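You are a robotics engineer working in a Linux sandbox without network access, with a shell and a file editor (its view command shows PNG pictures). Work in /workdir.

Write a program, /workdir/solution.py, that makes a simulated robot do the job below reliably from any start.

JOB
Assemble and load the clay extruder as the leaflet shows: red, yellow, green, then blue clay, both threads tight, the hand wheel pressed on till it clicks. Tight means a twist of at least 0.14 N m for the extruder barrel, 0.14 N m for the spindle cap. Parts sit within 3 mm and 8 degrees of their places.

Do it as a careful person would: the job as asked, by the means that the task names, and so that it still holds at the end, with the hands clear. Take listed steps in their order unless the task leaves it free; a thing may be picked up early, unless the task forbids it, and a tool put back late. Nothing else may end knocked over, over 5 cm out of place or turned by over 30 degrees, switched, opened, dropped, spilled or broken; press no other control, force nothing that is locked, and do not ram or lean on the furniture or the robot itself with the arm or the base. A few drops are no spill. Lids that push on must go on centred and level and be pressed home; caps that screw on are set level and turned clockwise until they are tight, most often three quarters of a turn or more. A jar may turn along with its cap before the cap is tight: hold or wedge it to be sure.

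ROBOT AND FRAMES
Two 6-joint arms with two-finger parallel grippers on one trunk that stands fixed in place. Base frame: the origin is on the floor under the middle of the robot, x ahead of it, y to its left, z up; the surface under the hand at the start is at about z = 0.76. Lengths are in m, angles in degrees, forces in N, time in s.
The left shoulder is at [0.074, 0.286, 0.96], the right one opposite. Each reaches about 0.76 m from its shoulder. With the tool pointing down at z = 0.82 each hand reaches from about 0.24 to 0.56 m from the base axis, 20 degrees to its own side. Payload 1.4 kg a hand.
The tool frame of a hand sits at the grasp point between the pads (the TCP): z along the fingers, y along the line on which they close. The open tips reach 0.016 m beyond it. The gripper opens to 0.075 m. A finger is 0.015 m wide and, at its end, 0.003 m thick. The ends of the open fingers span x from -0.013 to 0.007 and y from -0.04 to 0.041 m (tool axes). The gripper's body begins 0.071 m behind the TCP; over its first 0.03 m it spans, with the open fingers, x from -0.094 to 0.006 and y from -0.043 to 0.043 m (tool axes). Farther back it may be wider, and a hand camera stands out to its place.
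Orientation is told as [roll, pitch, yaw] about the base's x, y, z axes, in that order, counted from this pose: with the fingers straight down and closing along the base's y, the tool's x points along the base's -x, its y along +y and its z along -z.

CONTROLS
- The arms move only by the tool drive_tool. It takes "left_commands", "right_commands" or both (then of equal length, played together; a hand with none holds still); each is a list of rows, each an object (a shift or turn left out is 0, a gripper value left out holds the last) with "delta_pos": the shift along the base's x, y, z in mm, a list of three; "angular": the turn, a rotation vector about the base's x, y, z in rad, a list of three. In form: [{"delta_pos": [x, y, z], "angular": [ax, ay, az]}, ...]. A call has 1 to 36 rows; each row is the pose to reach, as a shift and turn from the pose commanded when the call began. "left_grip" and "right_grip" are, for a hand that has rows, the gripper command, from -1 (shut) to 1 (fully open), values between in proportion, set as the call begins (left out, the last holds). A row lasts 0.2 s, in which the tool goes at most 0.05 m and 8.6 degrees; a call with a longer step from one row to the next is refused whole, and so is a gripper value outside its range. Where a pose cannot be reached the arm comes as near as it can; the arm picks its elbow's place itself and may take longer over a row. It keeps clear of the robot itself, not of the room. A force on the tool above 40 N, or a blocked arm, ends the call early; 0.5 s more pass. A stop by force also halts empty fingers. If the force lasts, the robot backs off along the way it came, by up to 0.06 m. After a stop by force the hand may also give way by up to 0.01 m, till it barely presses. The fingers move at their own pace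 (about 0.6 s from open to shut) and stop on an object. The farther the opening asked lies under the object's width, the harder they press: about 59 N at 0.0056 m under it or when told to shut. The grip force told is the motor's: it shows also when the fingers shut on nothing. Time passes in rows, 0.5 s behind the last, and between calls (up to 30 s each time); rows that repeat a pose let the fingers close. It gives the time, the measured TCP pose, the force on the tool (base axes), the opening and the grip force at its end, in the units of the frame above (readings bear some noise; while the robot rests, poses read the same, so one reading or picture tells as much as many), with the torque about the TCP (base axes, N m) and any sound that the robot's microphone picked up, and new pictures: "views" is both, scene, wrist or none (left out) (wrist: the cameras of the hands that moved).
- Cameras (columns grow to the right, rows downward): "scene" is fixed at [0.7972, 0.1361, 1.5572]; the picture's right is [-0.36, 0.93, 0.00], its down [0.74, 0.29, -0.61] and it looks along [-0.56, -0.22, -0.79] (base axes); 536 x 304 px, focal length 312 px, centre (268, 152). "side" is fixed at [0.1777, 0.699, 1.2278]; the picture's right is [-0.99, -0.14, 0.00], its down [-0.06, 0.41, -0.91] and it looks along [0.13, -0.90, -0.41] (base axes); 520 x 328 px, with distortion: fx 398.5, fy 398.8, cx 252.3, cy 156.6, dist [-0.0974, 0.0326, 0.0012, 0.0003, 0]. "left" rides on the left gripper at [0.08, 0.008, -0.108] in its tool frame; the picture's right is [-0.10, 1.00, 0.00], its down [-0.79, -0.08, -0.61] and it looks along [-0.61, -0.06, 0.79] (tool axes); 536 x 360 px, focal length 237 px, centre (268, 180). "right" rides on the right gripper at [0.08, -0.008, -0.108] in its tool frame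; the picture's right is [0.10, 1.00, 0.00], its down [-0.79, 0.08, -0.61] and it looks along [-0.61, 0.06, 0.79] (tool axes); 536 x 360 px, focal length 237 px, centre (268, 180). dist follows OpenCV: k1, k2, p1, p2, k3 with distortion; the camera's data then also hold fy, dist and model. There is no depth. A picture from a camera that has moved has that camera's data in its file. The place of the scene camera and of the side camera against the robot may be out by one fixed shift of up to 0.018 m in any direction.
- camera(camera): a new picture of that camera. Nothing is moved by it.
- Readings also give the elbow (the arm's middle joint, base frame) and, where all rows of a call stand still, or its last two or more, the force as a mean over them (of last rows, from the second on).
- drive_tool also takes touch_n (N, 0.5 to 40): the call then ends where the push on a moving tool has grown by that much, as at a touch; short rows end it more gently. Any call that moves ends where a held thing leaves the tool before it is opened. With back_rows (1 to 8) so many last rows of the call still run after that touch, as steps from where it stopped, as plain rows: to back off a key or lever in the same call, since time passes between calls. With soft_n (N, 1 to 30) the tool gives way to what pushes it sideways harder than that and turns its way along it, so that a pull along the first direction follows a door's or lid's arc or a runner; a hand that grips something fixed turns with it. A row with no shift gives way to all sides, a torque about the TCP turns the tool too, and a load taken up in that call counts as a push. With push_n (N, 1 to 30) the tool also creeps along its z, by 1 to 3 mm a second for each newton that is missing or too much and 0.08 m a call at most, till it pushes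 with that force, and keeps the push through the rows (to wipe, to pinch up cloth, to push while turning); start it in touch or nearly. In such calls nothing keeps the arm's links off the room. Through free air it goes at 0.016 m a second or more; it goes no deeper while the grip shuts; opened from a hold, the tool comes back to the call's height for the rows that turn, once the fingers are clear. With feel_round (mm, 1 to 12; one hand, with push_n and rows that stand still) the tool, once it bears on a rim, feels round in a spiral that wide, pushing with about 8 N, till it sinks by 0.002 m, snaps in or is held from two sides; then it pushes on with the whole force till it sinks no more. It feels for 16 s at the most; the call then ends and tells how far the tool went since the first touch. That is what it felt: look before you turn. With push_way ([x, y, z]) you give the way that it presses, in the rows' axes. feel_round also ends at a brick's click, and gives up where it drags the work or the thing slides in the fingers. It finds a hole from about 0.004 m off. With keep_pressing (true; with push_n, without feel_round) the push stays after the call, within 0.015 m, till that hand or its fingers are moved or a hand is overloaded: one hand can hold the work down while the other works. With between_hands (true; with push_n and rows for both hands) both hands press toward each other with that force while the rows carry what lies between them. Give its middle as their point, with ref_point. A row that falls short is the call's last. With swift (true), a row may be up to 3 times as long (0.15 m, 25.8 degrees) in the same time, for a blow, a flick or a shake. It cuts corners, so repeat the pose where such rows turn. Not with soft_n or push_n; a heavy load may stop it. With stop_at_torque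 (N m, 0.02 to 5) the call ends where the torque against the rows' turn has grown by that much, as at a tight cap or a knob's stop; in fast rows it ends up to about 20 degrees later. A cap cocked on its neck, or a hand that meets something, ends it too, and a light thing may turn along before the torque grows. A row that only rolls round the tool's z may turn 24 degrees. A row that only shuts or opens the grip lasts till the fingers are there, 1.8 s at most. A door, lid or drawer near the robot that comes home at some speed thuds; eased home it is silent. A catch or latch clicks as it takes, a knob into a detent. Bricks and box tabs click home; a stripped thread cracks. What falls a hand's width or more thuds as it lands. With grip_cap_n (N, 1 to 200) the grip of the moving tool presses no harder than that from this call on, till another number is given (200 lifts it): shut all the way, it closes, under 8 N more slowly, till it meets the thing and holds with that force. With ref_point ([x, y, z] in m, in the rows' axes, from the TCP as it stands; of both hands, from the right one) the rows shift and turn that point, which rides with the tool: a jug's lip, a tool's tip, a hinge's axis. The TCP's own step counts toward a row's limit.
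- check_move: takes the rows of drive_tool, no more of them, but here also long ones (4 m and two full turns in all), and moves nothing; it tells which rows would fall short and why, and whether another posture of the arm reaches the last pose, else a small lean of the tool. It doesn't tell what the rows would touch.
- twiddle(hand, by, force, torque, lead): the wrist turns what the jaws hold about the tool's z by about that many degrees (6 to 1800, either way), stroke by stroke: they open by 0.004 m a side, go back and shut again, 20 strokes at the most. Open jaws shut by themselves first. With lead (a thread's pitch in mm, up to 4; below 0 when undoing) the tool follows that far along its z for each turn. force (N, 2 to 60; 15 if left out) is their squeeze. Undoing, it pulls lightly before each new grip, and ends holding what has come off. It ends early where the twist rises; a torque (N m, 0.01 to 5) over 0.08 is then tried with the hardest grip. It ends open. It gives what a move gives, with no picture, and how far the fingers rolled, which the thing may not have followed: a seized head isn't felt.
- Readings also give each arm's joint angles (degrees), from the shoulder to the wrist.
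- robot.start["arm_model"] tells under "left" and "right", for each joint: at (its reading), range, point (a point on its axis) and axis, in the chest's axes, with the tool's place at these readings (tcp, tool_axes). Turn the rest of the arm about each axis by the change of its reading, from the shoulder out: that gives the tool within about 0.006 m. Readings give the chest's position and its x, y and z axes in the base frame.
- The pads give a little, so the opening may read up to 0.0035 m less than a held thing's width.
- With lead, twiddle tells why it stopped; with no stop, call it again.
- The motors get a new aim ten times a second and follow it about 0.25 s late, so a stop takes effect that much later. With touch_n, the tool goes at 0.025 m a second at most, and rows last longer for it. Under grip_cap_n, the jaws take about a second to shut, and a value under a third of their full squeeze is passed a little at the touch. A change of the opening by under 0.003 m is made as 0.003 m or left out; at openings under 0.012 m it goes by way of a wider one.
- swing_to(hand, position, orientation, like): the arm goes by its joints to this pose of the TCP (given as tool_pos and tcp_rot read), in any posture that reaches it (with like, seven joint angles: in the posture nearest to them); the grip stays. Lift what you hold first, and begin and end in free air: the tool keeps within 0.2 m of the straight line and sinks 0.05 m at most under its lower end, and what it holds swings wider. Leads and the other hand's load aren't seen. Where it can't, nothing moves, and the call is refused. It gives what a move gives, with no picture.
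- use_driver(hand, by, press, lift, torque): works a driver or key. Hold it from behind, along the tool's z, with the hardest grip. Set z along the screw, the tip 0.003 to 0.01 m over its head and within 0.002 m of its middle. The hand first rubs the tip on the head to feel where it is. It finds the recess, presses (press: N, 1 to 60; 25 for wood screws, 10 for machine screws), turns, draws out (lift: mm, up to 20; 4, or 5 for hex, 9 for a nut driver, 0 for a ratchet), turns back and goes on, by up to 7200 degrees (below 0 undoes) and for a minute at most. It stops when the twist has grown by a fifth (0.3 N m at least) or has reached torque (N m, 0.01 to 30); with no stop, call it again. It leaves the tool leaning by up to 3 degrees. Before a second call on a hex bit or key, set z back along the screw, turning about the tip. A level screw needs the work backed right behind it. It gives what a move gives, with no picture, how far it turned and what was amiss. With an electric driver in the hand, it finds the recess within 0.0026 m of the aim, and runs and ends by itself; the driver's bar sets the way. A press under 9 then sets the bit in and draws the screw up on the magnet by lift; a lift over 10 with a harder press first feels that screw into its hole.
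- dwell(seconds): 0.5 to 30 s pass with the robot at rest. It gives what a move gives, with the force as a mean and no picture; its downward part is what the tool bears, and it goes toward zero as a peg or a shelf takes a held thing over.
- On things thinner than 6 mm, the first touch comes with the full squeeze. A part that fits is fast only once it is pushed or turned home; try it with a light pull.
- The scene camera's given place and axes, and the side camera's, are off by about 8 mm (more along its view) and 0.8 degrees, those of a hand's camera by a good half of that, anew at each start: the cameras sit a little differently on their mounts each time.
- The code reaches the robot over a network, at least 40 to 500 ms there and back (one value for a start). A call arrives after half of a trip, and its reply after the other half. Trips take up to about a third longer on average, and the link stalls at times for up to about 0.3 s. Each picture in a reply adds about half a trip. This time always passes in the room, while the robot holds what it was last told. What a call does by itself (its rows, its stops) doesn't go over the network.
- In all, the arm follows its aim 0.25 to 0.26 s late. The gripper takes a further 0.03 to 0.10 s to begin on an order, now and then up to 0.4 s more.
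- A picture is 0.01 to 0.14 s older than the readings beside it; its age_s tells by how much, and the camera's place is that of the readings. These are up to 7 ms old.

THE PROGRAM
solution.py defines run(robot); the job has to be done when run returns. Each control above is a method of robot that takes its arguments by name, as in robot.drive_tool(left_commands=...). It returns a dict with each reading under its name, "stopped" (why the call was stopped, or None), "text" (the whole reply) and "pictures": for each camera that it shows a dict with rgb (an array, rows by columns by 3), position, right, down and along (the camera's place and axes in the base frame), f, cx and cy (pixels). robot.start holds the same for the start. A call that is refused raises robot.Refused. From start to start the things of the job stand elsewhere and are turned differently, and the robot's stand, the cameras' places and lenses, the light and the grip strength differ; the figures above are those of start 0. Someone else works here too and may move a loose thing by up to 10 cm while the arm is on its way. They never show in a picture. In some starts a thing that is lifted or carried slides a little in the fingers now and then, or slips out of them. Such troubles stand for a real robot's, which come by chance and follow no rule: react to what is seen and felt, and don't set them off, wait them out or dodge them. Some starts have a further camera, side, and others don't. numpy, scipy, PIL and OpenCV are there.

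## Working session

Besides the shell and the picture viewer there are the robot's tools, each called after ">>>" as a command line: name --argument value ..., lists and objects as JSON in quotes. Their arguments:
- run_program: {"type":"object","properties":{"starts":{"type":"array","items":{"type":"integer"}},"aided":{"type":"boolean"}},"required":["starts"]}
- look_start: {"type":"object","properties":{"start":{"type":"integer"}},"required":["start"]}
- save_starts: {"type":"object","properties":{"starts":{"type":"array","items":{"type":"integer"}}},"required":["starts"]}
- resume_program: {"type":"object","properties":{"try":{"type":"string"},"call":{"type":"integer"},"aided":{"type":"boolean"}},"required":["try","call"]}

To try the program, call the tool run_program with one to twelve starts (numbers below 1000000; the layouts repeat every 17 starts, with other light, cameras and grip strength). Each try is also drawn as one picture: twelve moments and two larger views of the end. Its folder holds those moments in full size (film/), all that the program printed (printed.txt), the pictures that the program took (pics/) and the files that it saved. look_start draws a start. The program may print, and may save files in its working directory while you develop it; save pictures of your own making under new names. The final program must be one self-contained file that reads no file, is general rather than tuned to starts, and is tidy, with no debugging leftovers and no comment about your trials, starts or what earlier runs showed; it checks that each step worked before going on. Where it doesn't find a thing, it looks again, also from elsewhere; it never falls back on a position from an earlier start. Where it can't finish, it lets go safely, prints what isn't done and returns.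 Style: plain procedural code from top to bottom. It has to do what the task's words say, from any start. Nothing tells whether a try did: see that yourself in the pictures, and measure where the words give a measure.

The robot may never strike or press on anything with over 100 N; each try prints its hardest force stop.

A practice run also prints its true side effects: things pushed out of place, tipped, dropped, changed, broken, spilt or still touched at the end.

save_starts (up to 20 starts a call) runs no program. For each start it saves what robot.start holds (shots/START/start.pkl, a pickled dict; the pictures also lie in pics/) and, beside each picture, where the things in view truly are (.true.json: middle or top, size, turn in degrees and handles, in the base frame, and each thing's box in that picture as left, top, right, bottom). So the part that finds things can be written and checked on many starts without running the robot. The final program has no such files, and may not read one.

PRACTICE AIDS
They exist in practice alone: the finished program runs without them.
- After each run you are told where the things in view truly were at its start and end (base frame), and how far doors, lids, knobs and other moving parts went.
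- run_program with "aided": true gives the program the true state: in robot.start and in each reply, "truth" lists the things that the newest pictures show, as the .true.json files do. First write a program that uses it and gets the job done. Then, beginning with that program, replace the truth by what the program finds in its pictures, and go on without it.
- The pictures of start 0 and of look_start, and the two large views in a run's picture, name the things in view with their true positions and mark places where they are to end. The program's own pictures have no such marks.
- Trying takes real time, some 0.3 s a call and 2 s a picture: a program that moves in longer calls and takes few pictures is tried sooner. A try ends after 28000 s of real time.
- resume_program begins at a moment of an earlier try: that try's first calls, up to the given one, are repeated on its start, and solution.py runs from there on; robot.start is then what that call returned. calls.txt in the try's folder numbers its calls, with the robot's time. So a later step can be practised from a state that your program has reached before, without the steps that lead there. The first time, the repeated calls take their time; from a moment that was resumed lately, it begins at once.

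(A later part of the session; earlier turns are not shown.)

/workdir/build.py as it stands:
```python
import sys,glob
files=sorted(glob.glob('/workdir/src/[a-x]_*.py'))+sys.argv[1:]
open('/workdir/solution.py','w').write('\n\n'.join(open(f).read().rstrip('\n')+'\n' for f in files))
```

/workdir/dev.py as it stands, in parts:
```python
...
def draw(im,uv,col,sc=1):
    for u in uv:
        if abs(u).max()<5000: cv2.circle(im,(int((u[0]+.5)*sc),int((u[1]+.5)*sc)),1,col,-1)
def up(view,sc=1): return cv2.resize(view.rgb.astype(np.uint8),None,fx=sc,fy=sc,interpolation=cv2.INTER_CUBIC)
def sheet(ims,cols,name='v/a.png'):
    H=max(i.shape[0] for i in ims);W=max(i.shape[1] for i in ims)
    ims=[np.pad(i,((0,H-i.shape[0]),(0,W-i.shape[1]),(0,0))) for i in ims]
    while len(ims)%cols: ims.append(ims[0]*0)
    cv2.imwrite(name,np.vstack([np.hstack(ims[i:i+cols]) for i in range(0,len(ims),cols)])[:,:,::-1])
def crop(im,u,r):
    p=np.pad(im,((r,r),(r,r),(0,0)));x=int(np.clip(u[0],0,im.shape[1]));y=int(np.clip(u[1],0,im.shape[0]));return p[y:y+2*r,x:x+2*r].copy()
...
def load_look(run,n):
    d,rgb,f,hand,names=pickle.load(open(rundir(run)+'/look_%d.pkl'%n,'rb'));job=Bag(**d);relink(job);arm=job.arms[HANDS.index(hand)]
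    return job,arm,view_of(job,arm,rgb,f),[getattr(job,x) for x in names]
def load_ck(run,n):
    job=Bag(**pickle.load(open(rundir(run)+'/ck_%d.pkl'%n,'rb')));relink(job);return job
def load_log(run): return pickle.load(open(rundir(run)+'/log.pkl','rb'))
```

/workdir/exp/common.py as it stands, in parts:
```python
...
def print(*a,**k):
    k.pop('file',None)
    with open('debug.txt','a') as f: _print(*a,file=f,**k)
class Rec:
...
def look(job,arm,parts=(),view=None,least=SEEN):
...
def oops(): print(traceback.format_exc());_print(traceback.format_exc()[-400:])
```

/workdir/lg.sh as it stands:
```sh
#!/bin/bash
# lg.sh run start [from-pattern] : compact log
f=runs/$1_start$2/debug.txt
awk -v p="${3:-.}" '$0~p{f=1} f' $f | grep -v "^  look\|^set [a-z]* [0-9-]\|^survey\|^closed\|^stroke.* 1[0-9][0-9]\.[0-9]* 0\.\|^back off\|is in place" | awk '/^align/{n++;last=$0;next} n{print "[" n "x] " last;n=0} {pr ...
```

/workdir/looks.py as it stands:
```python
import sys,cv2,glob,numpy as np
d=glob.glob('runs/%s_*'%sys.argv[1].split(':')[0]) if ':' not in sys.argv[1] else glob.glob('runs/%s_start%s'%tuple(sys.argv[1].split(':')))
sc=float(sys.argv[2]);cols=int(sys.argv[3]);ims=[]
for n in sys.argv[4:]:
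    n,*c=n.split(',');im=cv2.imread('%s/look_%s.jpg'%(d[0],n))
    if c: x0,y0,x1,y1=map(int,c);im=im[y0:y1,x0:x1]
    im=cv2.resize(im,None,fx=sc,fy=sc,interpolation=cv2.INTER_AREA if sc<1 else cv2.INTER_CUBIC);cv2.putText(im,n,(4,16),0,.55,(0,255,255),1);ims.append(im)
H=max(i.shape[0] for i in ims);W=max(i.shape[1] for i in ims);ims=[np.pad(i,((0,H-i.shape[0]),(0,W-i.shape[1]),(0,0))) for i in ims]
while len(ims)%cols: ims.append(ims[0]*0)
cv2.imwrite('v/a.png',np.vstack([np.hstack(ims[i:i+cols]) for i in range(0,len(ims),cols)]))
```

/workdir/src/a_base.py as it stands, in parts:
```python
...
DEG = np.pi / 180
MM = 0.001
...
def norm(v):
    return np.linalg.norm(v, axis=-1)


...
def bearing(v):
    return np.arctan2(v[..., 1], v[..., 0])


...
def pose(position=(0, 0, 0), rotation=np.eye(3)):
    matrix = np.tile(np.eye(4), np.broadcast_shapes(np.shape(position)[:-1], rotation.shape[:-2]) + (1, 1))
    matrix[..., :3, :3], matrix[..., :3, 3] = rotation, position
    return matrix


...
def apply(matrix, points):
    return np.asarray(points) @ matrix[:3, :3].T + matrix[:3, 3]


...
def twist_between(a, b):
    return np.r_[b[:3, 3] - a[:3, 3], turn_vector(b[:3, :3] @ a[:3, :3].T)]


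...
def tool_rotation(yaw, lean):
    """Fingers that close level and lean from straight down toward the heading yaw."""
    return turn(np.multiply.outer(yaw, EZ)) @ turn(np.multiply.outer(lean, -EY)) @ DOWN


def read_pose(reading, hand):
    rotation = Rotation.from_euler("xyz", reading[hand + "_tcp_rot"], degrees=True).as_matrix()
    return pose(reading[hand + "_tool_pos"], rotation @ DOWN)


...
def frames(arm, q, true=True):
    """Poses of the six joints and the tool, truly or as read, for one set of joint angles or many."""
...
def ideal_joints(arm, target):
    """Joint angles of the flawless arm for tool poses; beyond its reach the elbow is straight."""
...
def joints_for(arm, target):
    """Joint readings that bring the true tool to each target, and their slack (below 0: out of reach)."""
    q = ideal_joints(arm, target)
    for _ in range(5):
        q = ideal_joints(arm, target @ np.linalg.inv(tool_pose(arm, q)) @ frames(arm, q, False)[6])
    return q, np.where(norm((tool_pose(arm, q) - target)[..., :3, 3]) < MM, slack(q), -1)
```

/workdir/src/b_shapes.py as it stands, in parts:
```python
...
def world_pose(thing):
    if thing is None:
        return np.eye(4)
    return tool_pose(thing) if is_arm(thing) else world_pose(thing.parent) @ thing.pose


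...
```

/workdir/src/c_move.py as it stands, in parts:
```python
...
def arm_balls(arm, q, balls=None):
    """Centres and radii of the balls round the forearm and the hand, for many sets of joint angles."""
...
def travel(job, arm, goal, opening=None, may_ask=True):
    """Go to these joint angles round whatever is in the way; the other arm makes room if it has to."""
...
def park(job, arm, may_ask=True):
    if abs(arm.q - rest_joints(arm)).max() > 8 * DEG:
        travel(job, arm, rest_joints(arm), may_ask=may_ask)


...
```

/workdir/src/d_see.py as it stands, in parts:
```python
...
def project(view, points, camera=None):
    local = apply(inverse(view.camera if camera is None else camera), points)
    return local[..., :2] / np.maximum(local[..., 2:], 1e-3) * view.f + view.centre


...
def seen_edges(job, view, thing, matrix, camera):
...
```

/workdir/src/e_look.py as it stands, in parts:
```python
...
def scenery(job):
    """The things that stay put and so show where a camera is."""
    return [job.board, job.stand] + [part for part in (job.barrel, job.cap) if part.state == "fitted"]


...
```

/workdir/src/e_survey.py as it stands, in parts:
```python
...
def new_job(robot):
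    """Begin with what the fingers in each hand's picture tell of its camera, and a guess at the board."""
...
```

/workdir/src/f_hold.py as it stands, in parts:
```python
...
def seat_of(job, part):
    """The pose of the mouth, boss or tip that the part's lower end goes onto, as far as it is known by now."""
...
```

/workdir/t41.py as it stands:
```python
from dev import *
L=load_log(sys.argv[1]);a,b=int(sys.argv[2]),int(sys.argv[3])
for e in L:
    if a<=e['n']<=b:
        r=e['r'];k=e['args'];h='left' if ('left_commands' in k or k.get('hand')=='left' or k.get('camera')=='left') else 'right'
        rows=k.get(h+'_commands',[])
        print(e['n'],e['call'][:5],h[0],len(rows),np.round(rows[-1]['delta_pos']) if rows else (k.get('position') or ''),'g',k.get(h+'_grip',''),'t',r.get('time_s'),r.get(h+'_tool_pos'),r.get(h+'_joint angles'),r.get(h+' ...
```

```bash
cd /workdir && ./lg.sh 037 13 "mount barrel" | grep -v "^stroke 10[0-5]" | head -90; echo; ./lg.sh 037 1 | grep "TROUBLE\|check\|^depth\|STOP\|REACH"; ./lg.sh 037 4 | head -40
```

```text
== checkpoint 62 mount barrel loose t=109
close barrel 0.23 [-0.22  0.31  0.06] 96.68
close piston 0.16 [-1.16  0.32  0.01] 179.61
grip barrel left 60 1.74 0.64
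pick barrel 0 [ 1.31  0.34 -0.34]
[3x] align barrel 11.56 [ 0.21  0.55 -0.  ] 0.4
set in barrel 7.39 [-0.21  0.25  7.39]
turning left 40 51
stroke 1067.82 8.94 0.25 [ 2.7 -7.4  7.9] 26.7
stroke 1076.78 8.96 0.35 [ 2.9 -6.5  7.6] 26.7
stroke 1084.61 7.83 0.55 [ 2.6 -6.3  8.3] 26.7
stroke 1092.39 7.78 0.96 [ 3.8 -8.2  7.3] 27.1
depth barrel 13.16 [0.79 0.82] 14.0
== checkpoint 157 mount red loose t=330
close red 0.6 [-0.8  -0.6   0.08] 0.49
close green 0.6 [-0.31  0.19 -0.02] 0.35
close cap 0.05 [-32.31  39.1   -3.69] 100.66
grip red right 25 1.98 0.99
pick red 0 [0.52 0.45 1.85]
[2x] align red 8.73 [0.02 0.47 0.  ] 0.6
set in red 4.83 [0.52 0.86 4.83]
depth red 88.5 0.27 88.0 0.24
== checkpoint 193 mount yellow loose t=390
close yellow 0.56 [-1.04  1.38 -0.03] 179.79
grip yellow right 25 1.98 0.99
pick yellow 0 [0.29 0.07 1.66]
[4x] align yellow 11.72 [ 0.4   0.57 -0.  ] 1.05
set in yellow 4.86 [0.41 0.78 4.86]
depth yellow 70.5 0.28 70.0 0.26
== checkpoint 239 mount green loose t=456
close green 0.62 [-0.05 -0.1  -0.01] 179.72
grip green left 25 1.98 0.99
pick green 0 [ 0.68  0.97 -0.89]
[2x] align green 10.46 [ 0.38  0.47 -0.  ] 1.58
set in green 8.81 [ 0.89 -0.18  8.81]
depth green 52.5 0.42 52.0 0.37
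== checkpoint 274 mount blue loose t=508
close blue 0.61 [ 0.26 -0.32 -0.  ] 179.67
grip blue right 25 1.97 0.99
pick blue 0 [ 0.18 -0.71  0.47]
[2x] align blue 9.24 [-0.21 -0.47  0.  ] 1.74
set in blue 6.79 [0.06 1.06 6.79]
depth blue 36.0 0.08 34.0 0.07
!! TROUBLE 309 t=569 blue the blue does not show in its place ['mount']
blue: the blue does not show in its place
depth blue 36.0 0.09 34.0 0.08
== checkpoint 314 mount blue lost t=579
close blue 0.05 [ 1.6  32.37 17.42] 170.99
close blue 0.05 [0.01 5.99 2.09] 22.29
close blue 0.04 [-75.54  34.47  -0.  ] 89.61
close blue 0.04 [ 11.97 -81.23  -3.33] 89.62
close blue 0.05 [  75.34 -106.75  -13.88] 137.44
close blue 0.04 [ -4.96 -65.45   6.8 ] 56.29
close blue 0.04 [-66.22  80.53  25.74] 93.93
close blue 0.03 [ 5.48 -4.52 -7.92] 73.94
close blue 0.04 [ 11.44 -82.63  -3.26] 90.86
!! TROUBLE 415 t=853 blue the blue is nowhere to be seen ['mount', 'fetch', 'locate']
blue: the blue is nowhere to be seen
depth blue 33.5 0.13 34.0 0.12
== checkpoint 421 mount blue fitted t=863
depth blue 33.5 0.13 34.0 0.12
== checkpoint 423 mount piston loose t=863
close piston 0.17 [ 0.13 -0.11 -0.05] 179.89
grip piston left 25 1.99 0.99
pick piston 0 [-0.55 -1.03  1.24]
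[2x] align piston 9.64 [ 0.02  0.02 -0.  ] 0.31
set in piston 3.94 [0.29 0.03 3.94]
depth piston 16.5 0.19 16.0 0.17
== checkpoint 452 mount cap loose t=915
close cap 0.35 [-0.24 -0.48 -0.24] 106.53
close wheel 0.43 [-0.69  0.14  0.06] 0.43
grip cap right 75 1.83 0.49
pick cap 1 [-0.65  0.02 -0.46]
[3x] align cap 11.71 [0.55 0.08 0.  ] 0.14
set in cap 6.62 [1.97 2.02 6.62]
[1x] align cap 12.77 [0.05 0.26 0.  ] 0.89
set in cap 5.77 [0.44 0.53 5.77]
turning left 40 51
stroke 1065.82 8.67 0.25 [ 2.6 -4.7  9. ] 38.6
stroke 1074.78 8.96 0.36 [ 2.4 -6.1  9.2] 38.6
stroke 1083.32 8.54 0.51 [ 3.3 -6.1  8.7] 38.9
stroke 1090.66 7.34 0.76 [ 3.2 -6.4  8.1] 39.3
depth cap 12.69 [0.75 0.76] 12.0
== checkpoint 554 mount wheel loose t=1150
close wheel 0.33 [ 0.12 -0.04 -0.06] 0.17
grip wheel left 45 1.99 0.79
  REACH 560 row 17 (row 17: the arm would meet the other arm; short by 0.038 m and 6.0 degrees)
!! TROUBLE 560 t=1168 wheel the left arm was stopped: row 17 (row 17: the arm would meet the other arm; short by 0.038 m and 6.0 degrees) ['mount', 'fetch', 'pick', 'trav
wheel: the left arm was stopped: row 17 (row 17: the arm would meet the other arm; short by 0.038 m and 6.0 degrees)
== checkpoint 564 mount wheel loose t=1175

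== checkpoint 24 mount die loose t=39
depth die 6.05 [0.66 0.55] 5.5
== checkpoint 65 mount barrel loose t=123
depth barrel 12.18 [0.67 0.75] 14.0
== checkpoint 159 mount red loose t=358
depth red 88.5 0.3 88.0 0.28
== checkpoint 201 mount yellow loose t=419
depth yellow 70.5 0.4 70.0 0.37
== checkpoint 231 mount green loose t=472
depth green 53.0 0.36 52.0 0.33
== checkpoint 260 mount blue loose t=517
depth blue 33.0 0.09 34.0 0.08
!! TROUBLE 293 t=574 blue the blue does not show in its place ['mount']
depth blue 33.0 0.12 34.0 0.09
== checkpoint 298 mount blue fitted t=580
depth blue 33.0 0.09 34.0 0.08
!! TROUBLE 301 t=584 blue the blue does not show in its place ['mount']
depth blue 33.5 0.13 34.0 0.12
== checkpoint 306 mount blue fitted t=592
depth blue 33.5 0.13 34.0 0.12
== checkpoint 308 mount piston loose t=592
depth piston 16.5 0.19 16.0 0.18
== checkpoint 351 mount cap loose t=653
!! TROUBLE 393 t=723 cap the cap does not show on its seat ['mount', 'screw_on', 'reach_round']
depth cap 5.69 [0.75 0.68] 12.0
== checkpoint 399 mount cap fitted t=732
!! TROUBLE 402 t=738 cap the cap does not show on its seat ['mount', 'screw_on', 'reach_round']
depth cap 6.0 [0.78 0.75] 12.0
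== checkpoint 408 mount cap fitted t=747
depth cap 12.2 [0.75 0.75] 12.0
== checkpoint 475 mount wheel loose t=934
    checkpoint(job,'mount '+part.name+' '+part.state);return logged(_mount,job,part)
board left [ 0.43 -0.09  0.77] [0.12 0.42]
board left [ 0.56 -0.07  0.77] [0.88 0.88]
== checkpoint 24 mount die loose t=47
close wheel 0.21 [ 0.17 -0.54 -0.05] 0.24
close die 0.09 [0.62 4.07 0.  ] 89.84
close wheel 0.16 [-0.05  0.24  0.02] 0.35
close die 0.09 [-0.16  2.26  0.04] 90.46
close wheel 0.16 [-0.18 -0.15 -0.02] 0.26
close die 0.09 [-0.15 -0.31  0.04] 89.59
close green 0.56 [0.19 0.1  0.07] 179.54
close barrel 0.27 [-0.08  0.66 -0.04] 94.7
close die 0.61 [ 0.19  0.36 -0.05] 0.22
grip die right 35 1.83 0.88
pick die 1 [-0.1  -1.33 -0.14]
[3x] align die 9.49 [-0.18  0.14 -0.  ] 1.53
set in die 2.56 [-0.9  -0.33  2.56]
depth die 5.49 [0.65 0.66] 5.5
== checkpoint 96 mount barrel loose t=219
close red 0.42 [-1.18  0.73  0.35] 89.98
close barrel 0.15 [ 0.09 -0.54  0.05] 95.05
grip barrel left 90 1.57 -0.12
pick barrel 0 [ 1.02  0.73 -2.48]
[3x] align barrel 4.1 [-0.5  -0.37 -0.  ] 0.78
set in barrel -1.06 [-0.72 -0.35 -1.06]
[1x] align barrel 9.5 [ 0.24 -0.14  0.  ] 0.03
set in barrel -0.79 [-0.02  0.43 -0.79]
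[1x] align barrel 9.19 [-0.06  0.57  0.  ] 0.55
set in barrel -0.57 [ 0.39 -0.22 -0.57]
[4x] align barrel 13.0 [0.62 0.12 0.  ] 1.34
set in barrel 6.87 [ 0.01 -0.07  6.87]
turning right 70 45
stroke 1023.03 99.06 0.13 [-5.  -5.4  4.4] 26.6
stroke 1032.05 9.02 0.1 [-3.3 -5.6  8.7] 26.6
stroke 1040.95 8.91 0.11 [-5.1 -6.7  8. ] 26.6
stroke 1049.79 8.84 0.1 [-3.5 -7.5  7.7] 26.6
stroke 1058.77 8.97 0.16 [ 6.7 -1.2  8.1] 26.6
stroke 1067.56 8.79 0.28 [7.1 0.2 6.5] 26.6
stroke 1076.38 8.83 0.32 [7.2 0.3 6.2] 26.6
stroke 1084.76 8.38 0.53 [ 7.  -0.4  5.2] 26.6
stroke 1093.18 8.42 0.78 [9.7 0.6 5.1] 27.0
```

```bash
cd /workdir && python t41.py 037:4 239 262 | cut -c1-200; python t41.py 037:4 290 299 | cut -c1-200; grep "  look \(24[0-9]\|27[0-9]\|28[0-9]\)" runs/037_start4/debug.txt | cut -c1-170
```

```text
239 drive l 15 [-260.   32.  -43.] g  t 551.6 [0.342, 0.0458, 0.8457] [37.3, 19.7, 0.0, 114.0, 28.0, 67.3, -53.5] [2.3, -0.6, -0.4] 0.0749  
240 camer l 0  g  t None None None None None  
241 drive l 22 [28.  6. 24.] g  t 558.0 [0.3661, 0.0566, 0.8698] [42.5, 21.1, 0.0, 105.1, 41.9, 113.9, 79.3] [-1.0, 0.8, -0.4] 0.0749  
242 camer l 0  g  t None None None None None  
243 drive l 12 [ -1.  -2. -44.] g 0.09333333333333327 t 562.4 [0.3722, 0.0478, 0.8241] [32.0, 61.3, 0.0, 53.2, 81.7, 81.6, 33.4] [2.4, -1.7, -0.4] 0.041  
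244 camer l 0  g  t None None None None None  
245 drive l 9 [ -4.   4. -55.] g  t 565.2 [0.3637, 0.0544, 0.7761] [31.0, 66.4, 0.0, 56.5, 77.1, 79.8, 35.0] [-9.4, 5.3, 1.0] 0.041  
246 camer l 0  g  t None None None None None  
247 drive l 6 [-0.  0. 22.] g  t 567.4 [0.3638, 0.0546, 0.7937] [31.0, 65.1, 0.0, 55.0, 80.2, 80.0, 35.4] [0.7, -1.4, -0.3] 0.041  
248 drive l 6 [  2.  -1. -23.] g  t 569.3 [0.3638, 0.0539, 0.7761] [31.0, 66.4, 0.0, 56.4, 77.0, 79.8, 35.0] [0.9, 0.9, 1.8] 0.041  
249 drive l 6 [ 1. -0. 23.] g  t 571.2 [0.3631, 0.0544, 0.7934] [31.0, 65.0, 0.0, 55.4, 80.0, 79.9, 35.4] [1.7, -0.5, -0.5] 0.041  
250 drive l 6 [  1.  -1. -24.] g  t 573.0 [0.3648, 0.0534, 0.7772] [31.0, 66.3, 0.0, 56.2, 77.1, 79.8, 35.2] [-4.9, 2.3, 3.1] 0.041  
251 drive l 5 [ 1. -0. 22.] g  t 574.7 [0.3651, 0.0536, 0.7924] [31.0, 65.2, 0.0, 55.0, 79.7, 79.9, 35.2] [5.5, -3.5, -0.3] 0.041  
252 drive l 6 [  1.  -1. -23.] g  t 576.6 [0.3676, 0.0517, 0.7777] [30.8, 66.4, 0.0, 55.9, 76.8, 79.4, 35.2] [1.0, 0.3, 3.3] 0.041  
253 drive l 2 [-1.  1.  5.] g  t 577.7 [0.3679, 0.0524, 0.7781] [30.7, 66.3, 0.0, 55.9, 76.8, 79.3, 35.2] [1.6, -0.7, 1.2] 0.041  
254 drive l 2 [0. 0. 1.] g  t 578.8 [0.3674, 0.0527, 0.7783] [30.7, 66.2, 0.0, 56.0, 76.9, 79.3, 35.2] [-2.2, 1.4, 0.2] 0.041  
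255 drive l 2 [-0.  0. -0.] g  t 579.8 [0.3668, 0.0529, 0.7787] [30.7, 66.2, 0.0, 56.0, 77.1, 79.3, 35.2] [-0.7, 1.2, 0.9] 0.041  
256 drive l 5 [ 0. -0. 17.] g  t 581.5 [0.3671, 0.0523, 0.7956] [31.0, 64.6, 0.0, 55.1, 79.5, 79.8, 35.2] [3.1, -2.7, 0.9] 0.041  
257 drive l 6 [ -0.  -0. -24.] g  t 583.4 [0.3674, 0.0509, 0.7777] [31.1, 66.3, 0.0, 55.9, 76.7, 79.7, 35.2] [1.5, -0.6, 3.8] 0.041  
258 drive l 2 [-1.  1.  4.] g  t 584.5 [0.3674, 0.0513, 0.7781] [31.1, 66.2, 0.0, 55.9, 76.8, 79.7, 35.2] [2.8, -1.6, 0.5] 0.041  
259 drive l 2 [0. 0. 0.] g  t 585.6 [0.3652, 0.0544, 0.7787] [31.1, 66.2, 0.0, 56.0, 77.5, 80.5, 35.2] [-4.5, 2.4, 1.5] 0.041  
260 drive l 5 [ 0.  0. 17.] g  t 587.3 [0.3658, 0.0526, 0.7952] [31.1, 64.3, 0.0, 55.8, 79.0, 80.0, 35.2] [-0.6, 0.2, 0.9] 0.041  
261 drive l 6 [ -2.   1. -25.] g  t 589.1 [0.3651, 0.0529, 0.7769] [30.9, 66.0, 0.0, 56.8, 76.5, 79.5, 35.2] [-6.3, 4.4, 4.4] 0.041  
262 drive l 5 [ 0.  0. 22.] g  t 590.8 [0.3603, 0.0573, 0.785] [30.9, 65.8, 0.0, 56.2, 79.3, 79.9, 35.2] [6.5, -2.8, -0.9] 0.041  
290 drive l 2 [0. 0. 0.] g  t 637.3 [0.3623, 0.0548, 0.7794] [32.0, 52.3, 0.0, 78.3, 57.5, 82.6, 37.4] [1.5, -0.9, 0.6] 0.041  
291 drive l 2 [-0. -0.  0.] g  t 638.5 [0.3625, 0.055, 0.7792] [32.0, 52.3, 0.0, 78.3, 57.4, 82.6, 37.4] [2.5, -1.2, 1.1] 0.041  
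292 drive l 2 [ 0.  0. -0.] g  t 639.6 [0.3626, 0.0549, 0.7791] [31.9, 52.3, 0.0, 78.3, 57.4, 82.6, 37.4] [1.7, -0.5, 1.2] 0.041  
293 drive l 6 [ 0.  0. 22.] g  t 641.5 [0.3646, 0.054, 0.8022] [31.9, 50.1, 0.0, 76.6, 61.0, 82.6, 37.3] [0.0, -0.3, 0.2] 0.041  
294 drive l 6 [ -0.  -0. -26.] g  t 643.4 [0.3634, 0.0542, 0.7814] [32.0, 52.0, 0.0, 78.2, 57.5, 82.6, 37.3] [-2.0, 1.5, 3.4] 0.041  
295 drive l 6 [ 1. -0. 22.] g  t 645.2 [0.3651, 0.0531, 0.7996] [32.0, 50.4, 0.0, 76.7, 60.4, 82.7, 37.0] [-1.8, 1.9, 0.2] 0.041  
296 drive l 6 [ -1.   0. -24.] g  t 647.1 [0.3682, 0.0513, 0.7832] [32.0, 52.4, 0.0, 76.9, 57.8, 82.7, 37.4] [4.3, -1.3, 5.3] 0.041  
297 drive l 2 [-2.  1.  5.] g  t 648.1 [0.365, 0.0537, 0.7845] [32.0, 52.3, 0.0, 76.9, 58.8, 82.7, 37.3] [-0.5, 0.1, 0.9] 0.041  
298 drive l 5 [ 0. -0. 17.] g  t 649.8 [0.3662, 0.054, 0.7999] [31.9, 50.3, 0.0, 76.7, 60.3, 82.7, 36.8] [3.0, -2.0, 1.8] 0.041  
299 drive l 6 [ -1.   1. -25.] g  t 651.1 [0.3642, 0.0538, 0.7817] [32.0, 52.2, 0.0, 77.8, 57.7, 82.6, 36.9] [0.8, -0.4, 3.2] 0.041 stopped in row 4 (left hand): the force on the too 
  look 240 left {'mat': 0.95, 'stand': 0.85, 'barrel': 0.0} [ 0.6  1.2 -0.3  0.1 -0.1  0.1] [] 0.9s
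  look 242 left {'mat': 0.96, 'stand': 0.9, 'barrel': 0.86} [-0.1  0.3 -0.1 -0.   0.  -0. ] [] 0.1s
  look 244 left {'mat': 0.96, 'stand': 0.0, 'barrel': 0.0, 'red': 0.88} [ 0.7 -0.5 -0.3 -0.3 -0.6 -0. ] [array([0.3, 0.1, 0. ])] 0.1s
  look 246 left {'mat': 0.91, 'stand': 0.0, 'barrel': 0.0, 'red': 0.84} [ 0.8  0.2  0.3 -0.1 -0.3  0.1] [array([-0.1,  0.3,  0. ])] 0.1s
  look 273 left {'mat': 0.96, 'stand': 0.92, 'barrel': 0.79} [ 0.6  0.2  0.3  0.  -0.3  0.1] [] 0.1s
  look 275 left {'mat': 0.93, 'stand': 0.91, 'barrel': 0.81} [ 0.2  0.2  0.1 -0.1 -0.   0. ] [] 0.1s
  look 277 left {'mat': 0.91, 'stand': 0.89, 'barrel': 0.74} [-0.4 -0.8 -0.5  0.1  0.1 -0.2] [] 0.1s
  look 279 left {'mat': 0.95, 'stand': 0.0, 'barrel': 0.0, 'red': 0.89} [ 0.6 -0.6 -0.7 -0.1 -0.5 -0.1] [array([0.2, 0.3, 0. ])] 0.1s
  look 281 left {'mat': 0.92, 'stand': 0.0, 'barrel': 0.0, 'red': 0.89} [ 0.4 -0.1  0.2 -0.1 -0.1 -0. ] [array([0.1, 0.1, 0. ])] 0.1s
```

```bash
cd /workdir && python looks.py 037:4 0.6 3 240 244 246 279 281 277
```

```text
(no output)
```

View /workdir/v/a.png

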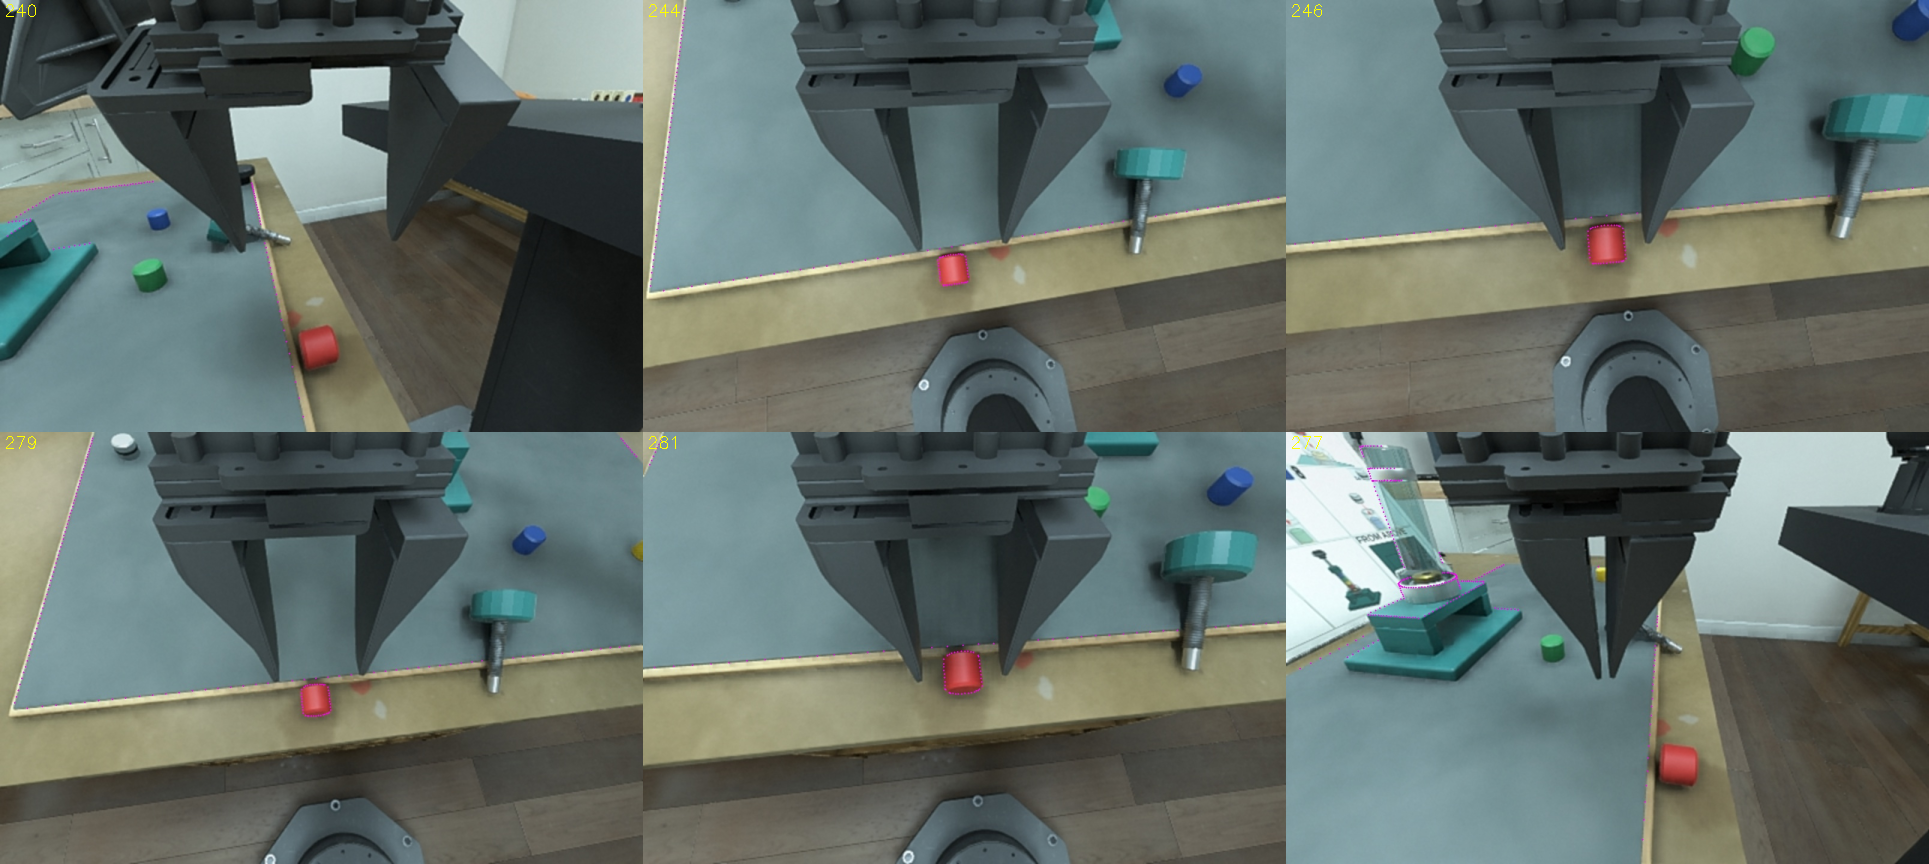

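```bash
cd /workdir && awk '/mount barrel/{f=1} f' runs/037_start4/debug.txt | sed -n 8,42p | cut -c1-175; grep -B4 "cap does not show on" runs/037_start1/debug.txt | grep "look\|turning" | cut -c1-170;  grep -B3 "TROUBLE 487" runs/037_start10/debug.txt | cut -c1-200; grep "survey die" runs/037_start4/debug.txt; grep -B3 "depth barrel" runs/037_start1/debug.txt | cut -c1-170
```

```text
  look 104 left {'mat': 0.9, 'stand': 0.86, 'barrel': 0.61} [-0.1 -1.4  0.1 -0.1 -0.2 -0.1] [array([-0. ,  0.2,  0.1])] 0.9s
pick barrel 0 [ 1.02  0.73 -2.48]
closed barrel 27.0 34.6 6
  look 111 right {'mat': 0.87, 'stand': 0.87, 'barrel': 0.69} [-0.6 -0.9  0.1  0.   0.1 -0.2] [array([-0.6,  0.3,  0.3])] 0.1s
  look 112 left {'mat': 0.0, 'stand': 0.0, 'barrel': 0.76} [-1.2 -0.1  0.5 -0.2  0.2  0. ] [array([ 0.5, -0.1, -0.2])] 0.1s
align barrel 26.36 [-2.12 -1.26  0.  ] 0.51
  look 118 right {'mat': 0.95, 'stand': 0.92, 'barrel': 0.65} [-0.  -0.2  0.1  0.   0.   0. ] [array([ 0.3, -0.6,  0.1])] 0.9s
  look 119 left {'mat': 0.0, 'stand': 0.83, 'barrel': 0.71} [ 0.1  1.9 -1.6  0.4  0.3  0.3] [array([ 1.2,  1.5, -2.2])] 0.1s
align barrel 4.08 [-1.17 -1.39 -0.  ] 0.7
  look 124 right {'mat': 0.95, 'stand': 0.9, 'barrel': 0.65} [-0.  -0.2  0.1  0.   0.  -0. ] [array([ 0.5, -0.3,  1.3])] 0.1s
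  look 125 left {'mat': 0.0, 'stand': 0.82, 'barrel': 0.65} [-0.   0.3 -0.4  0.1  0.1  0. ] [array([-0.1,  0.3, -1.5])] 0.1s
align barrel 4.1 [-0.5  -0.37 -0.  ] 0.78
set barrel 0.44 8.0
set barrel 1.91 8.0
set barrel 2.33 8.0
  look 131 right {'mat': 0.95, 'stand': 0.9, 'barrel': 0.67} [ 0.  -0.   0.1 -0.   0.   0. ] [array([-0.4,  0.4,  0.6])] 1.1s
  look 132 left {'mat': 0.0, 'stand': 0.73, 'barrel': 0.73} [ 0.6  0.8 -0.1  0.1 -0.1  0.1] [array([ 0.8,  0.8, -0.6])] 0.1s
set in barrel -1.06 [-0.72 -0.35 -1.06]
  look 134 right {'mat': 0.95, 'stand': 0.87, 'barrel': 0.72} [-0.   0.   0.1 -0.   0.   0. ] [array([-0.2,  0. , -1.3])] 1.1s
  look 135 left {'mat': 0.0, 'stand': 0.34, 'barrel': 0.75} [-0.  -0.2 -0.1  0.  -0.  -0.1] [array([-0.3, -0.1,  0.7])] 0.1s
align barrel 9.5 [ 0.24 -0.14  0.  ] 0.03
set barrel 0.51 8.0
set barrel 1.79 8.0
set barrel 2.25 8.0
  look 141 right {'mat': 0.95, 'stand': 0.9, 'barrel': 0.77} [-0.   0.   0.1 -0.   0.   0. ] [array([-0.2,  0.2, -0.1])] 1.0s
  look 142 left {'mat': 0.0, 'stand': 0.73, 'barrel': 0.74} [-0.   0.1 -0.2  0.1 -0.  -0. ] [array([ 0. , -0. , -0.2])] 0.1s
set in barrel -0.79 [-0.02  0.43 -0.79]
  look 144 right {'mat': 0.95, 'stand': 0.9, 'barrel': 0.74} [-0.  0.  0. -0.  0.  0.] [array([-0.2,  0. , -0.8])] 1.1s
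  look 145 left {'mat': 0.0, 'stand': 0.32, 'barrel': 0.74} [ 0.1 -0.  -0.2  0.  -0.  -0. ] [array([-0. , -0.1,  0.3])] 0.1s
align barrel 9.19 [-0.06  0.57  0.  ] 0.55
set barrel 0.72 8.0
set barrel 2.21 8.0
set barrel 2.76 8.0
  look 151 right {'mat': 0.94, 'stand': 0.9, 'barrel': 0.78} [-0.1 -0.  -0.  -0.   0.  -0. ] [array([-0.4,  0.4,  0.4])] 0.1s
  look 152 left {'mat': 0.0, 'stand': 0.74, 'barrel': 0.73} [ 0.3  0.8 -0.4  0.1  0.   0.1] [array([ 0.8,  0.7, -0.9])] 0.1s
turning right 60 49
  look 393 right {'mat': 0.94, 'stand': 0.22, 'barrel': 0.89, 'cap': 0.83} [-0.3 -1.  -0.4 -0.   0.1 -0.1] [] 0.1s
turning right 60 49
  look 402 right {'mat': 0.94, 'stand': 0.0, 'barrel': 0.9, 'cap': 0.79} [-0.3 -0.8 -0.2 -0.1  0.1 -0.1] [] 0.1s
closed wheel 42.2 54.9 6
  look 486 left {'mat': 0.94, 'stand': 0.0, 'barrel': 0.8, 'cap': 0.82, 'wheel': 0.72} [ 0.1  0.2 -0.1  0.   0.1  0.1] [array([ 0.5,  0.1, -0.4])] 0.1s
  look 487 right {'mat': 0.94, 'stand': 0.0, 'barrel': 0.0, 'cap': 0.83, 'wheel': 0.76} [ 0.  -0.2 -0.1 -0.1 -0.  -0. ] [array([ 0.1, -0.1, -0. ])] 0.1s
!! TROUBLE 487 t=975 wheel the stand is not where it was ['mount', 'set_in', 'align', 'measure_load']
survey die 0.12 [ 448.51 -252.99  779.61] 89.87
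survey die 0.46 [453.94  23.32 774.59] 0.47
back off right 2 56.0 17.07 38.36
  look 157 left {'mat': 0.95, 'stand': 0.88, 'barrel': 0.67} [-1.2  0.1 -0.5  0.2  0.3  0.3] [array([-0.8,  0.9,  2.2])] 0.1s
  look 159 right {'mat': 0.93, 'stand': 0.89, 'barrel': 0.75} [-2.5 -1.   0.8 -0.2  0.1 -0.1] [array([ 0.6,  0.8, -0.8])] 0.1s
depth barrel 12.18 [0.67 0.75] 14.0
```

```bash
cd /workdir && awk '/mount barrel/{f=1} f' runs/037_start4/debug.txt | sed -n 43,64p | cut -c1-175; cat > t43.py <<'E'
from dev import *
run=sys.argv[1];r=int(sys.argv[2]);sc=int(sys.argv[3]);cols=int(sys.argv[4]);ims=[]
for n in sys.argv[5:]:
    job,arm,view,parts=load_look(run,int(n))
    look(job,arm,parts,view)
    part=parts[0] if parts else [p for p in job.parts if p.state=='fitted'][-1]
    im=up(view,sc);raw=im.copy()
    for th in scenery(job)+parts: draw(im,project(view,seen_edges(job,view,th,world_pose(th),view.camera)[:,:3]),(255,0,255),sc)
    u=project(view,seat_of(job,part)[:3,3])*sc
    c=crop(im,u,r*sc)[::-1,::-1].copy();cv2.putText(c,n,(4,16),0,.55,(255,255,0),1);ims.append(c)
sheet(ims,cols)
E
python t43.py 037:4 50 4 4 124 131 141 151 125 132 142 152
```

```text
set in barrel -0.57 [ 0.39 -0.22 -0.57]
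  look 154 right {'mat': 0.94, 'stand': 0.87, 'barrel': 0.8} [-0.   0.   0.1 -0.   0.   0. ] [array([-0.3,  0.2, -0.5])] 0.1s
  look 155 left {'mat': 0.0, 'stand': 0.47, 'barrel': 0.7} [-0.7 -0.9  0.3 -0.  -0.1 -0.3] [array([-1.2, -1.3,  0.6])] 0.1s
align barrel 11.43 [1.82 1.03 0.  ] 1.2
  look 159 right {'mat': 0.94, 'stand': 0.86, 'barrel': 0.77} [-0.1 -0.  -0.  -0.   0.  -0. ] [array([-0.2,  0.2, -0.4])] 0.1s
  look 160 left {'mat': 0.0, 'stand': 0.22, 'barrel': 0.71} [-0.1  0.  -0.2  0.  -0.  -0. ] [array([ 0.1, -0.2,  0.1])] 0.1s
align barrel 12.29 [ 0.01 -0.77  0.  ] 1.27
  look 163 right {'mat': 0.94, 'stand': 0.86, 'barrel': 0.79} [-0. -0. -0. -0.  0. -0.] [array([ 0.1, -0.1, -0. ])] 0.1s
  look 164 left {'mat': 0.0, 'stand': 0.36, 'barrel': 0.73} [-0.4 -0.9  0.3 -0.  -0.1 -0.2] [array([-0.8, -1. ,  0.5])] 0.1s
align barrel 13.08 [ 1.16  1.33 -0.  ] 1.32
  look 166 right {'mat': 0.94, 'stand': 0.87, 'barrel': 0.81} [-0.  0.  0. -0.  0.  0.] [array([-0.4,  0.3, -0.3])] 0.1s
  look 167 left {'mat': 0.0, 'stand': 0.57, 'barrel': 0.7} [-0.1 -0.1 -0.   0.  -0.  -0. ] [array([-0.1, -0.2,  0.1])] 0.1s
align barrel 13.0 [0.62 0.12 0.  ] 1.34
set barrel 3.84 8.0
set barrel 6.06 8.0
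set barrel 9.71 8.0
  look 172 right {'mat': 0.96, 'stand': 0.88, 'barrel': 0.79} [ 0.  -0.1 -0.   0.   0.  -0. ] [array([ 0.3, -0.1,  0.3])] 0.1s
  look 173 left {'mat': 0.0, 'stand': 0.84, 'barrel': 0.76} [-0.3  0.7 -0.6  0.1  0.1 -0. ] [array([ 0.1,  0.2, -0.8])] 0.1s
set in barrel 6.87 [ 0.01 -0.07  6.87]
back off left 3 72.0 12.43 30.15
turning right 70 45
  look 178 right {'mat': 0.92, 'stand': 0.89, 'barrel': 0.78} [-0.7 -0.6 -0.7  0.   0.2 -0.1] [] 0.1s
```

View /workdir/v/a.png

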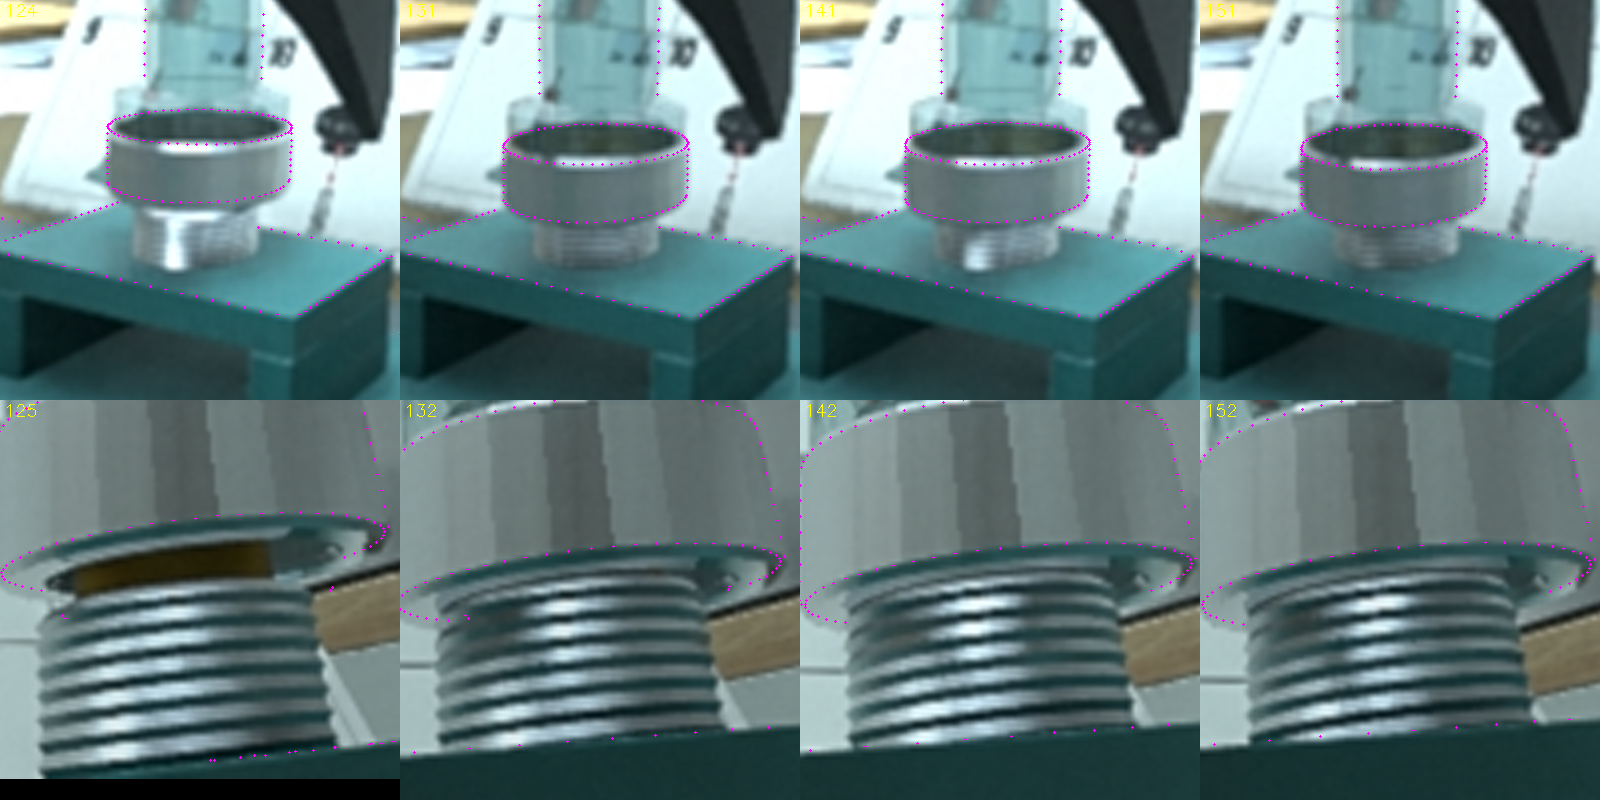

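```bash
cd /workdir && cat > t44.py <<'E'
from dev import *
def seg(a,b,n=12): return np.linspace(a,b,n)
for run,n in (('037:4',270),('037:13',560),('037:13',565)):
    L={e['n']:e for e in load_log(run)}
    if n not in L: continue
    r=L[n]['r'];job=load_ck(run,24)
    print(run,n,[v for k,v in r.items() if 'reach' in k])
    P={}
    for arm in job.arms:
        arm.q=ideal_joints(arm,read_pose(r,arm.name));arm.opening=r[arm.name+'_gripper_width'];ch=frames(arm,arm.q,False)
        print(arm.name,(arm.q/DEG).round(),'elbow',ch[2][:3,3],'wrist',ch[3][:3,3],ch[4][:3,3],'tcp',ch[6][:3,3],'cam',(ch[6]@arm.mount)[:3,3],arm.opening)
        P[arm.name]=dict(upper=seg(ch[1][:3,3],ch[2][:3,3]),fore=seg(ch[2][:3,3],ch[3][:3,3]),wrist=seg(ch[3][:3,3],ch[4][:3,3]),body=seg(ch[4][:3,3],apply(ch[6],[-.044,0,-.07])),fing=seg(apply(ch[6],[0,0,-.07]),ch[6][:3,3]),cam=(ch[6]@arm.mount)[None,:3,3])
    d=sorted((round(norm(a[:,None]-b).min(),3),k,l) for k,a in P['left'].items() for l,b in P['right'].items());print(d[:6])
    a,b=job.arms;ca,ra=arm_balls(a,a.q);cb,rb=arm_balls(b,b.q);g=norm(ca[0][:,None]-cb[0])-ra[:,None]-rb;print('gap',g.min(),np.unravel_index(g.argmin(),g.shape))
E
python t44.py; tail -12 runs/037_start13/debug.txt | cut -c1-200
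```

```text
037:4 270 ['row 5 (row 5: the arm would meet the other arm; short by 0.005 m and 8.0 degrees)']
left [-41.  41. -10. -29.  18.  73.] elbow [0.2053 0.1741 1.16  ] wrist [0.3876 0.0163 1.0857] [0.3859 0.0178 1.0117] tcp [0.3804 0.0388 0.8411] cam [ 0.2904 -0.0222  0.9214] 0.041
right [  16.   25.   31. -125.   33.   20.] elbow [ 0.1877 -0.2623  1.1985] wrist [ 0.3656 -0.2099  1.0276] [ 0.4319 -0.1903  1.0011] tcp [ 0.5286 -0.0815  0.9095] cam [ 0.462  -0.1909  0.8677] 0.0749
[(np.float64(0.175), 'body', 'body'), (np.float64(0.176), 'body', 'fing'), (np.float64(0.177), 'wrist', 'body'), (np.float64(0.19), 'fing', 'fing'), (np.float64(0.197), 'fing', 'body'), (np.float64(0.197), 'wrist', 'fing')]
gap 0.06395526221782555 (np.int64(18), np.int64(33))
037:13 560 ['row 17 (row 17: the arm would meet the other arm; short by 0.038 m and 6.0 degrees)']
left [-66.  48. -20. -67.   6.   3.] elbow [0.1484 0.1034 1.1372] wrist [ 0.249  -0.1203  1.0782] [ 0.2682 -0.163   1.0209] tcp [ 0.3101 -0.2219  0.8648] cam [ 0.2506 -0.1058  0.8976] 0.0659
right [ -5.  -4.  14. -20.  -0.  -1.] elbow [ 0.0593 -0.3     1.223 ] wrist [ 0.3101 -0.3204  1.2408] [ 0.3231 -0.3215  1.1679] tcp [ 0.309  -0.3199  0.9965] cam [ 0.2108 -0.3188  1.0891] 0.075
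[(np.float64(0.117), 'body', 'fing'), (np.float64(0.157), 'fing', 'fing'), (np.float64(0.161), 'wrist', 'fing'), (np.float64(0.169), 'body', 'body'), (np.float64(0.179), 'body', 'cam'), (np.float64(0.18), 'wrist', 'cam')]
gap 0.02746559061884379 (np.int64(14), np.int64(22))
037:13 565 []
left [-55.  42. -34. -16.  17.  70.] elbow [0.1731 0.1376 1.1549] wrist [ 0.3167 -0.0686  1.1775] [ 0.3219 -0.0759  1.104 ] tcp [ 0.3322 -0.0762  0.9323] cam [ 0.2246 -0.0979  1.01  ] 0.0036
right [  6.   2.  49. -68.  15.  41.] elbow [ 0.088  -0.297   1.2237] wrist [ 0.2889 -0.275   1.0727] [ 0.3109 -0.2726  1.0021] tcp [ 0.3277 -0.2543  0.8319] cam [ 0.2577 -0.3474  0.9001] 0.075
[(np.float64(0.169), 'fing', 'body'), (np.float64(0.192), 'fing', 'wrist'), (np.float64(0.193), 'cam', 'wrist'), (np.float64(0.194), 'cam', 'body'), (np.float64(0.198), 'body', 'body'), (np.float64(0.199), 'cam', 'fore')]
gap 0.07951215300468799 (np.int64(11), np.int64(16))
!! TROUBLE 570 t=1193 wheel the left arm was stopped: row 11 (row 11: the arm would meet the other arm; short by 0.004 m and 1.0 degrees) ['mount', 'fetch', 'pick', 'travel', 'follow', 'drive']
wheel: the left arm was stopped: row 11 (row 11: the arm would meet the other arm; short by 0.004 m and 1.0 degrees)
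back off left 2 48.0 -7.03 31.02
  look 574 left {'mat': 0.93, 'stand': 0.84, 'barrel': 0.84, 'cap': 0.9} [-0.1  0.   0.5 -0.1 -0.2 -0.1] [] 0.1s
== checkpoint 574 mount wheel loose t=1200
  look 576 right {'mat': 0.97, 'stand': 0.72, 'barrel': 0.0, 'cap': 0.0} [ 0.2 -0.  -0.2  0.  -0.   0. ] [] 1.3s
  look 578 right {'mat': 0.96, 'stand': 0.76, 'barrel': 0.78, 'cap': 0.0} [ 0.2  0.6  0.6 -0.  -0.   0.1] [] 1.3s
close wheel 0.35 [-0.31  0.29  0.01] 0.32
grip wheel left 45 1.99 0.79
  REACH 580 row 13 (row 13: the arm would meet the other arm; short by 0.01 m and 3.0 degrees)
!! TROUBLE 580 t=1217 wheel the left arm was stopped: row 13 (row 13: the arm would meet the other arm; short by 0.01 m and 3.0 degrees) ['mount', 'fetch', 'pick', 'travel', 'follow', 'drive']
== end t=1217 cpu=177
```

```bash
cd /workdir && cat > exp/e30.py <<'E'
def run(robot):
    job=new_job(Rec(robot));L,R=job.arms;rnd=np.random.default_rng(1);out=[]
    job.stand.state='loose'
    try:
      for place,yaw,lean in (((.42,-.03,.97),35,30),((.45,-.05,.98),30,80),((.35,-.15,1.0),10,0)):
        park(job,L)
        travel(job,R,joints_for(R,pose(place,tool_rotation(yaw*DEG,lean*DEG)))[0]);travel(job,L,np.array([25,-4,14,-20,0,0])*DEG)
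        k=0
        while k<60:
            p=np.array(place)+rnd.normal(size=3)*.05+[-.05,-.02,.04]
            q,room=joints_for(L,pose(p,tool_rotation(bearing(p-L.base)+rnd.uniform(-80,80)*DEG,rnd.uniform(-30,85)*DEG)))
            if room<8*DEG: continue
            k+=1
            Q=np.vstack([L.aim,L.aim+(q-L.aim)*np.r_[np.linspace(.1,.5,5),np.linspace(.52,1,31)][:,None]])
            T=frames(L,Q,False)[6];tw=[twist_between(T[0],t) for t in T[1:]]
            r=robot.check_move(left_commands=[{"delta_pos":(t[:3]/MM).tolist(),"angular":t[3:].tolist()} for t in tw])
            out.append((Q[1:],R.q.copy(),r['text']))
            if k<3: print(r['text'][:600])
    except Exception: oops()
    pickle.dump((out,L.base,R.base,L.mount,R.mount),open('probe.pkl','wb'))
E
python build.py exp/common.py exp/e30.py
```

```text
(no output)
```

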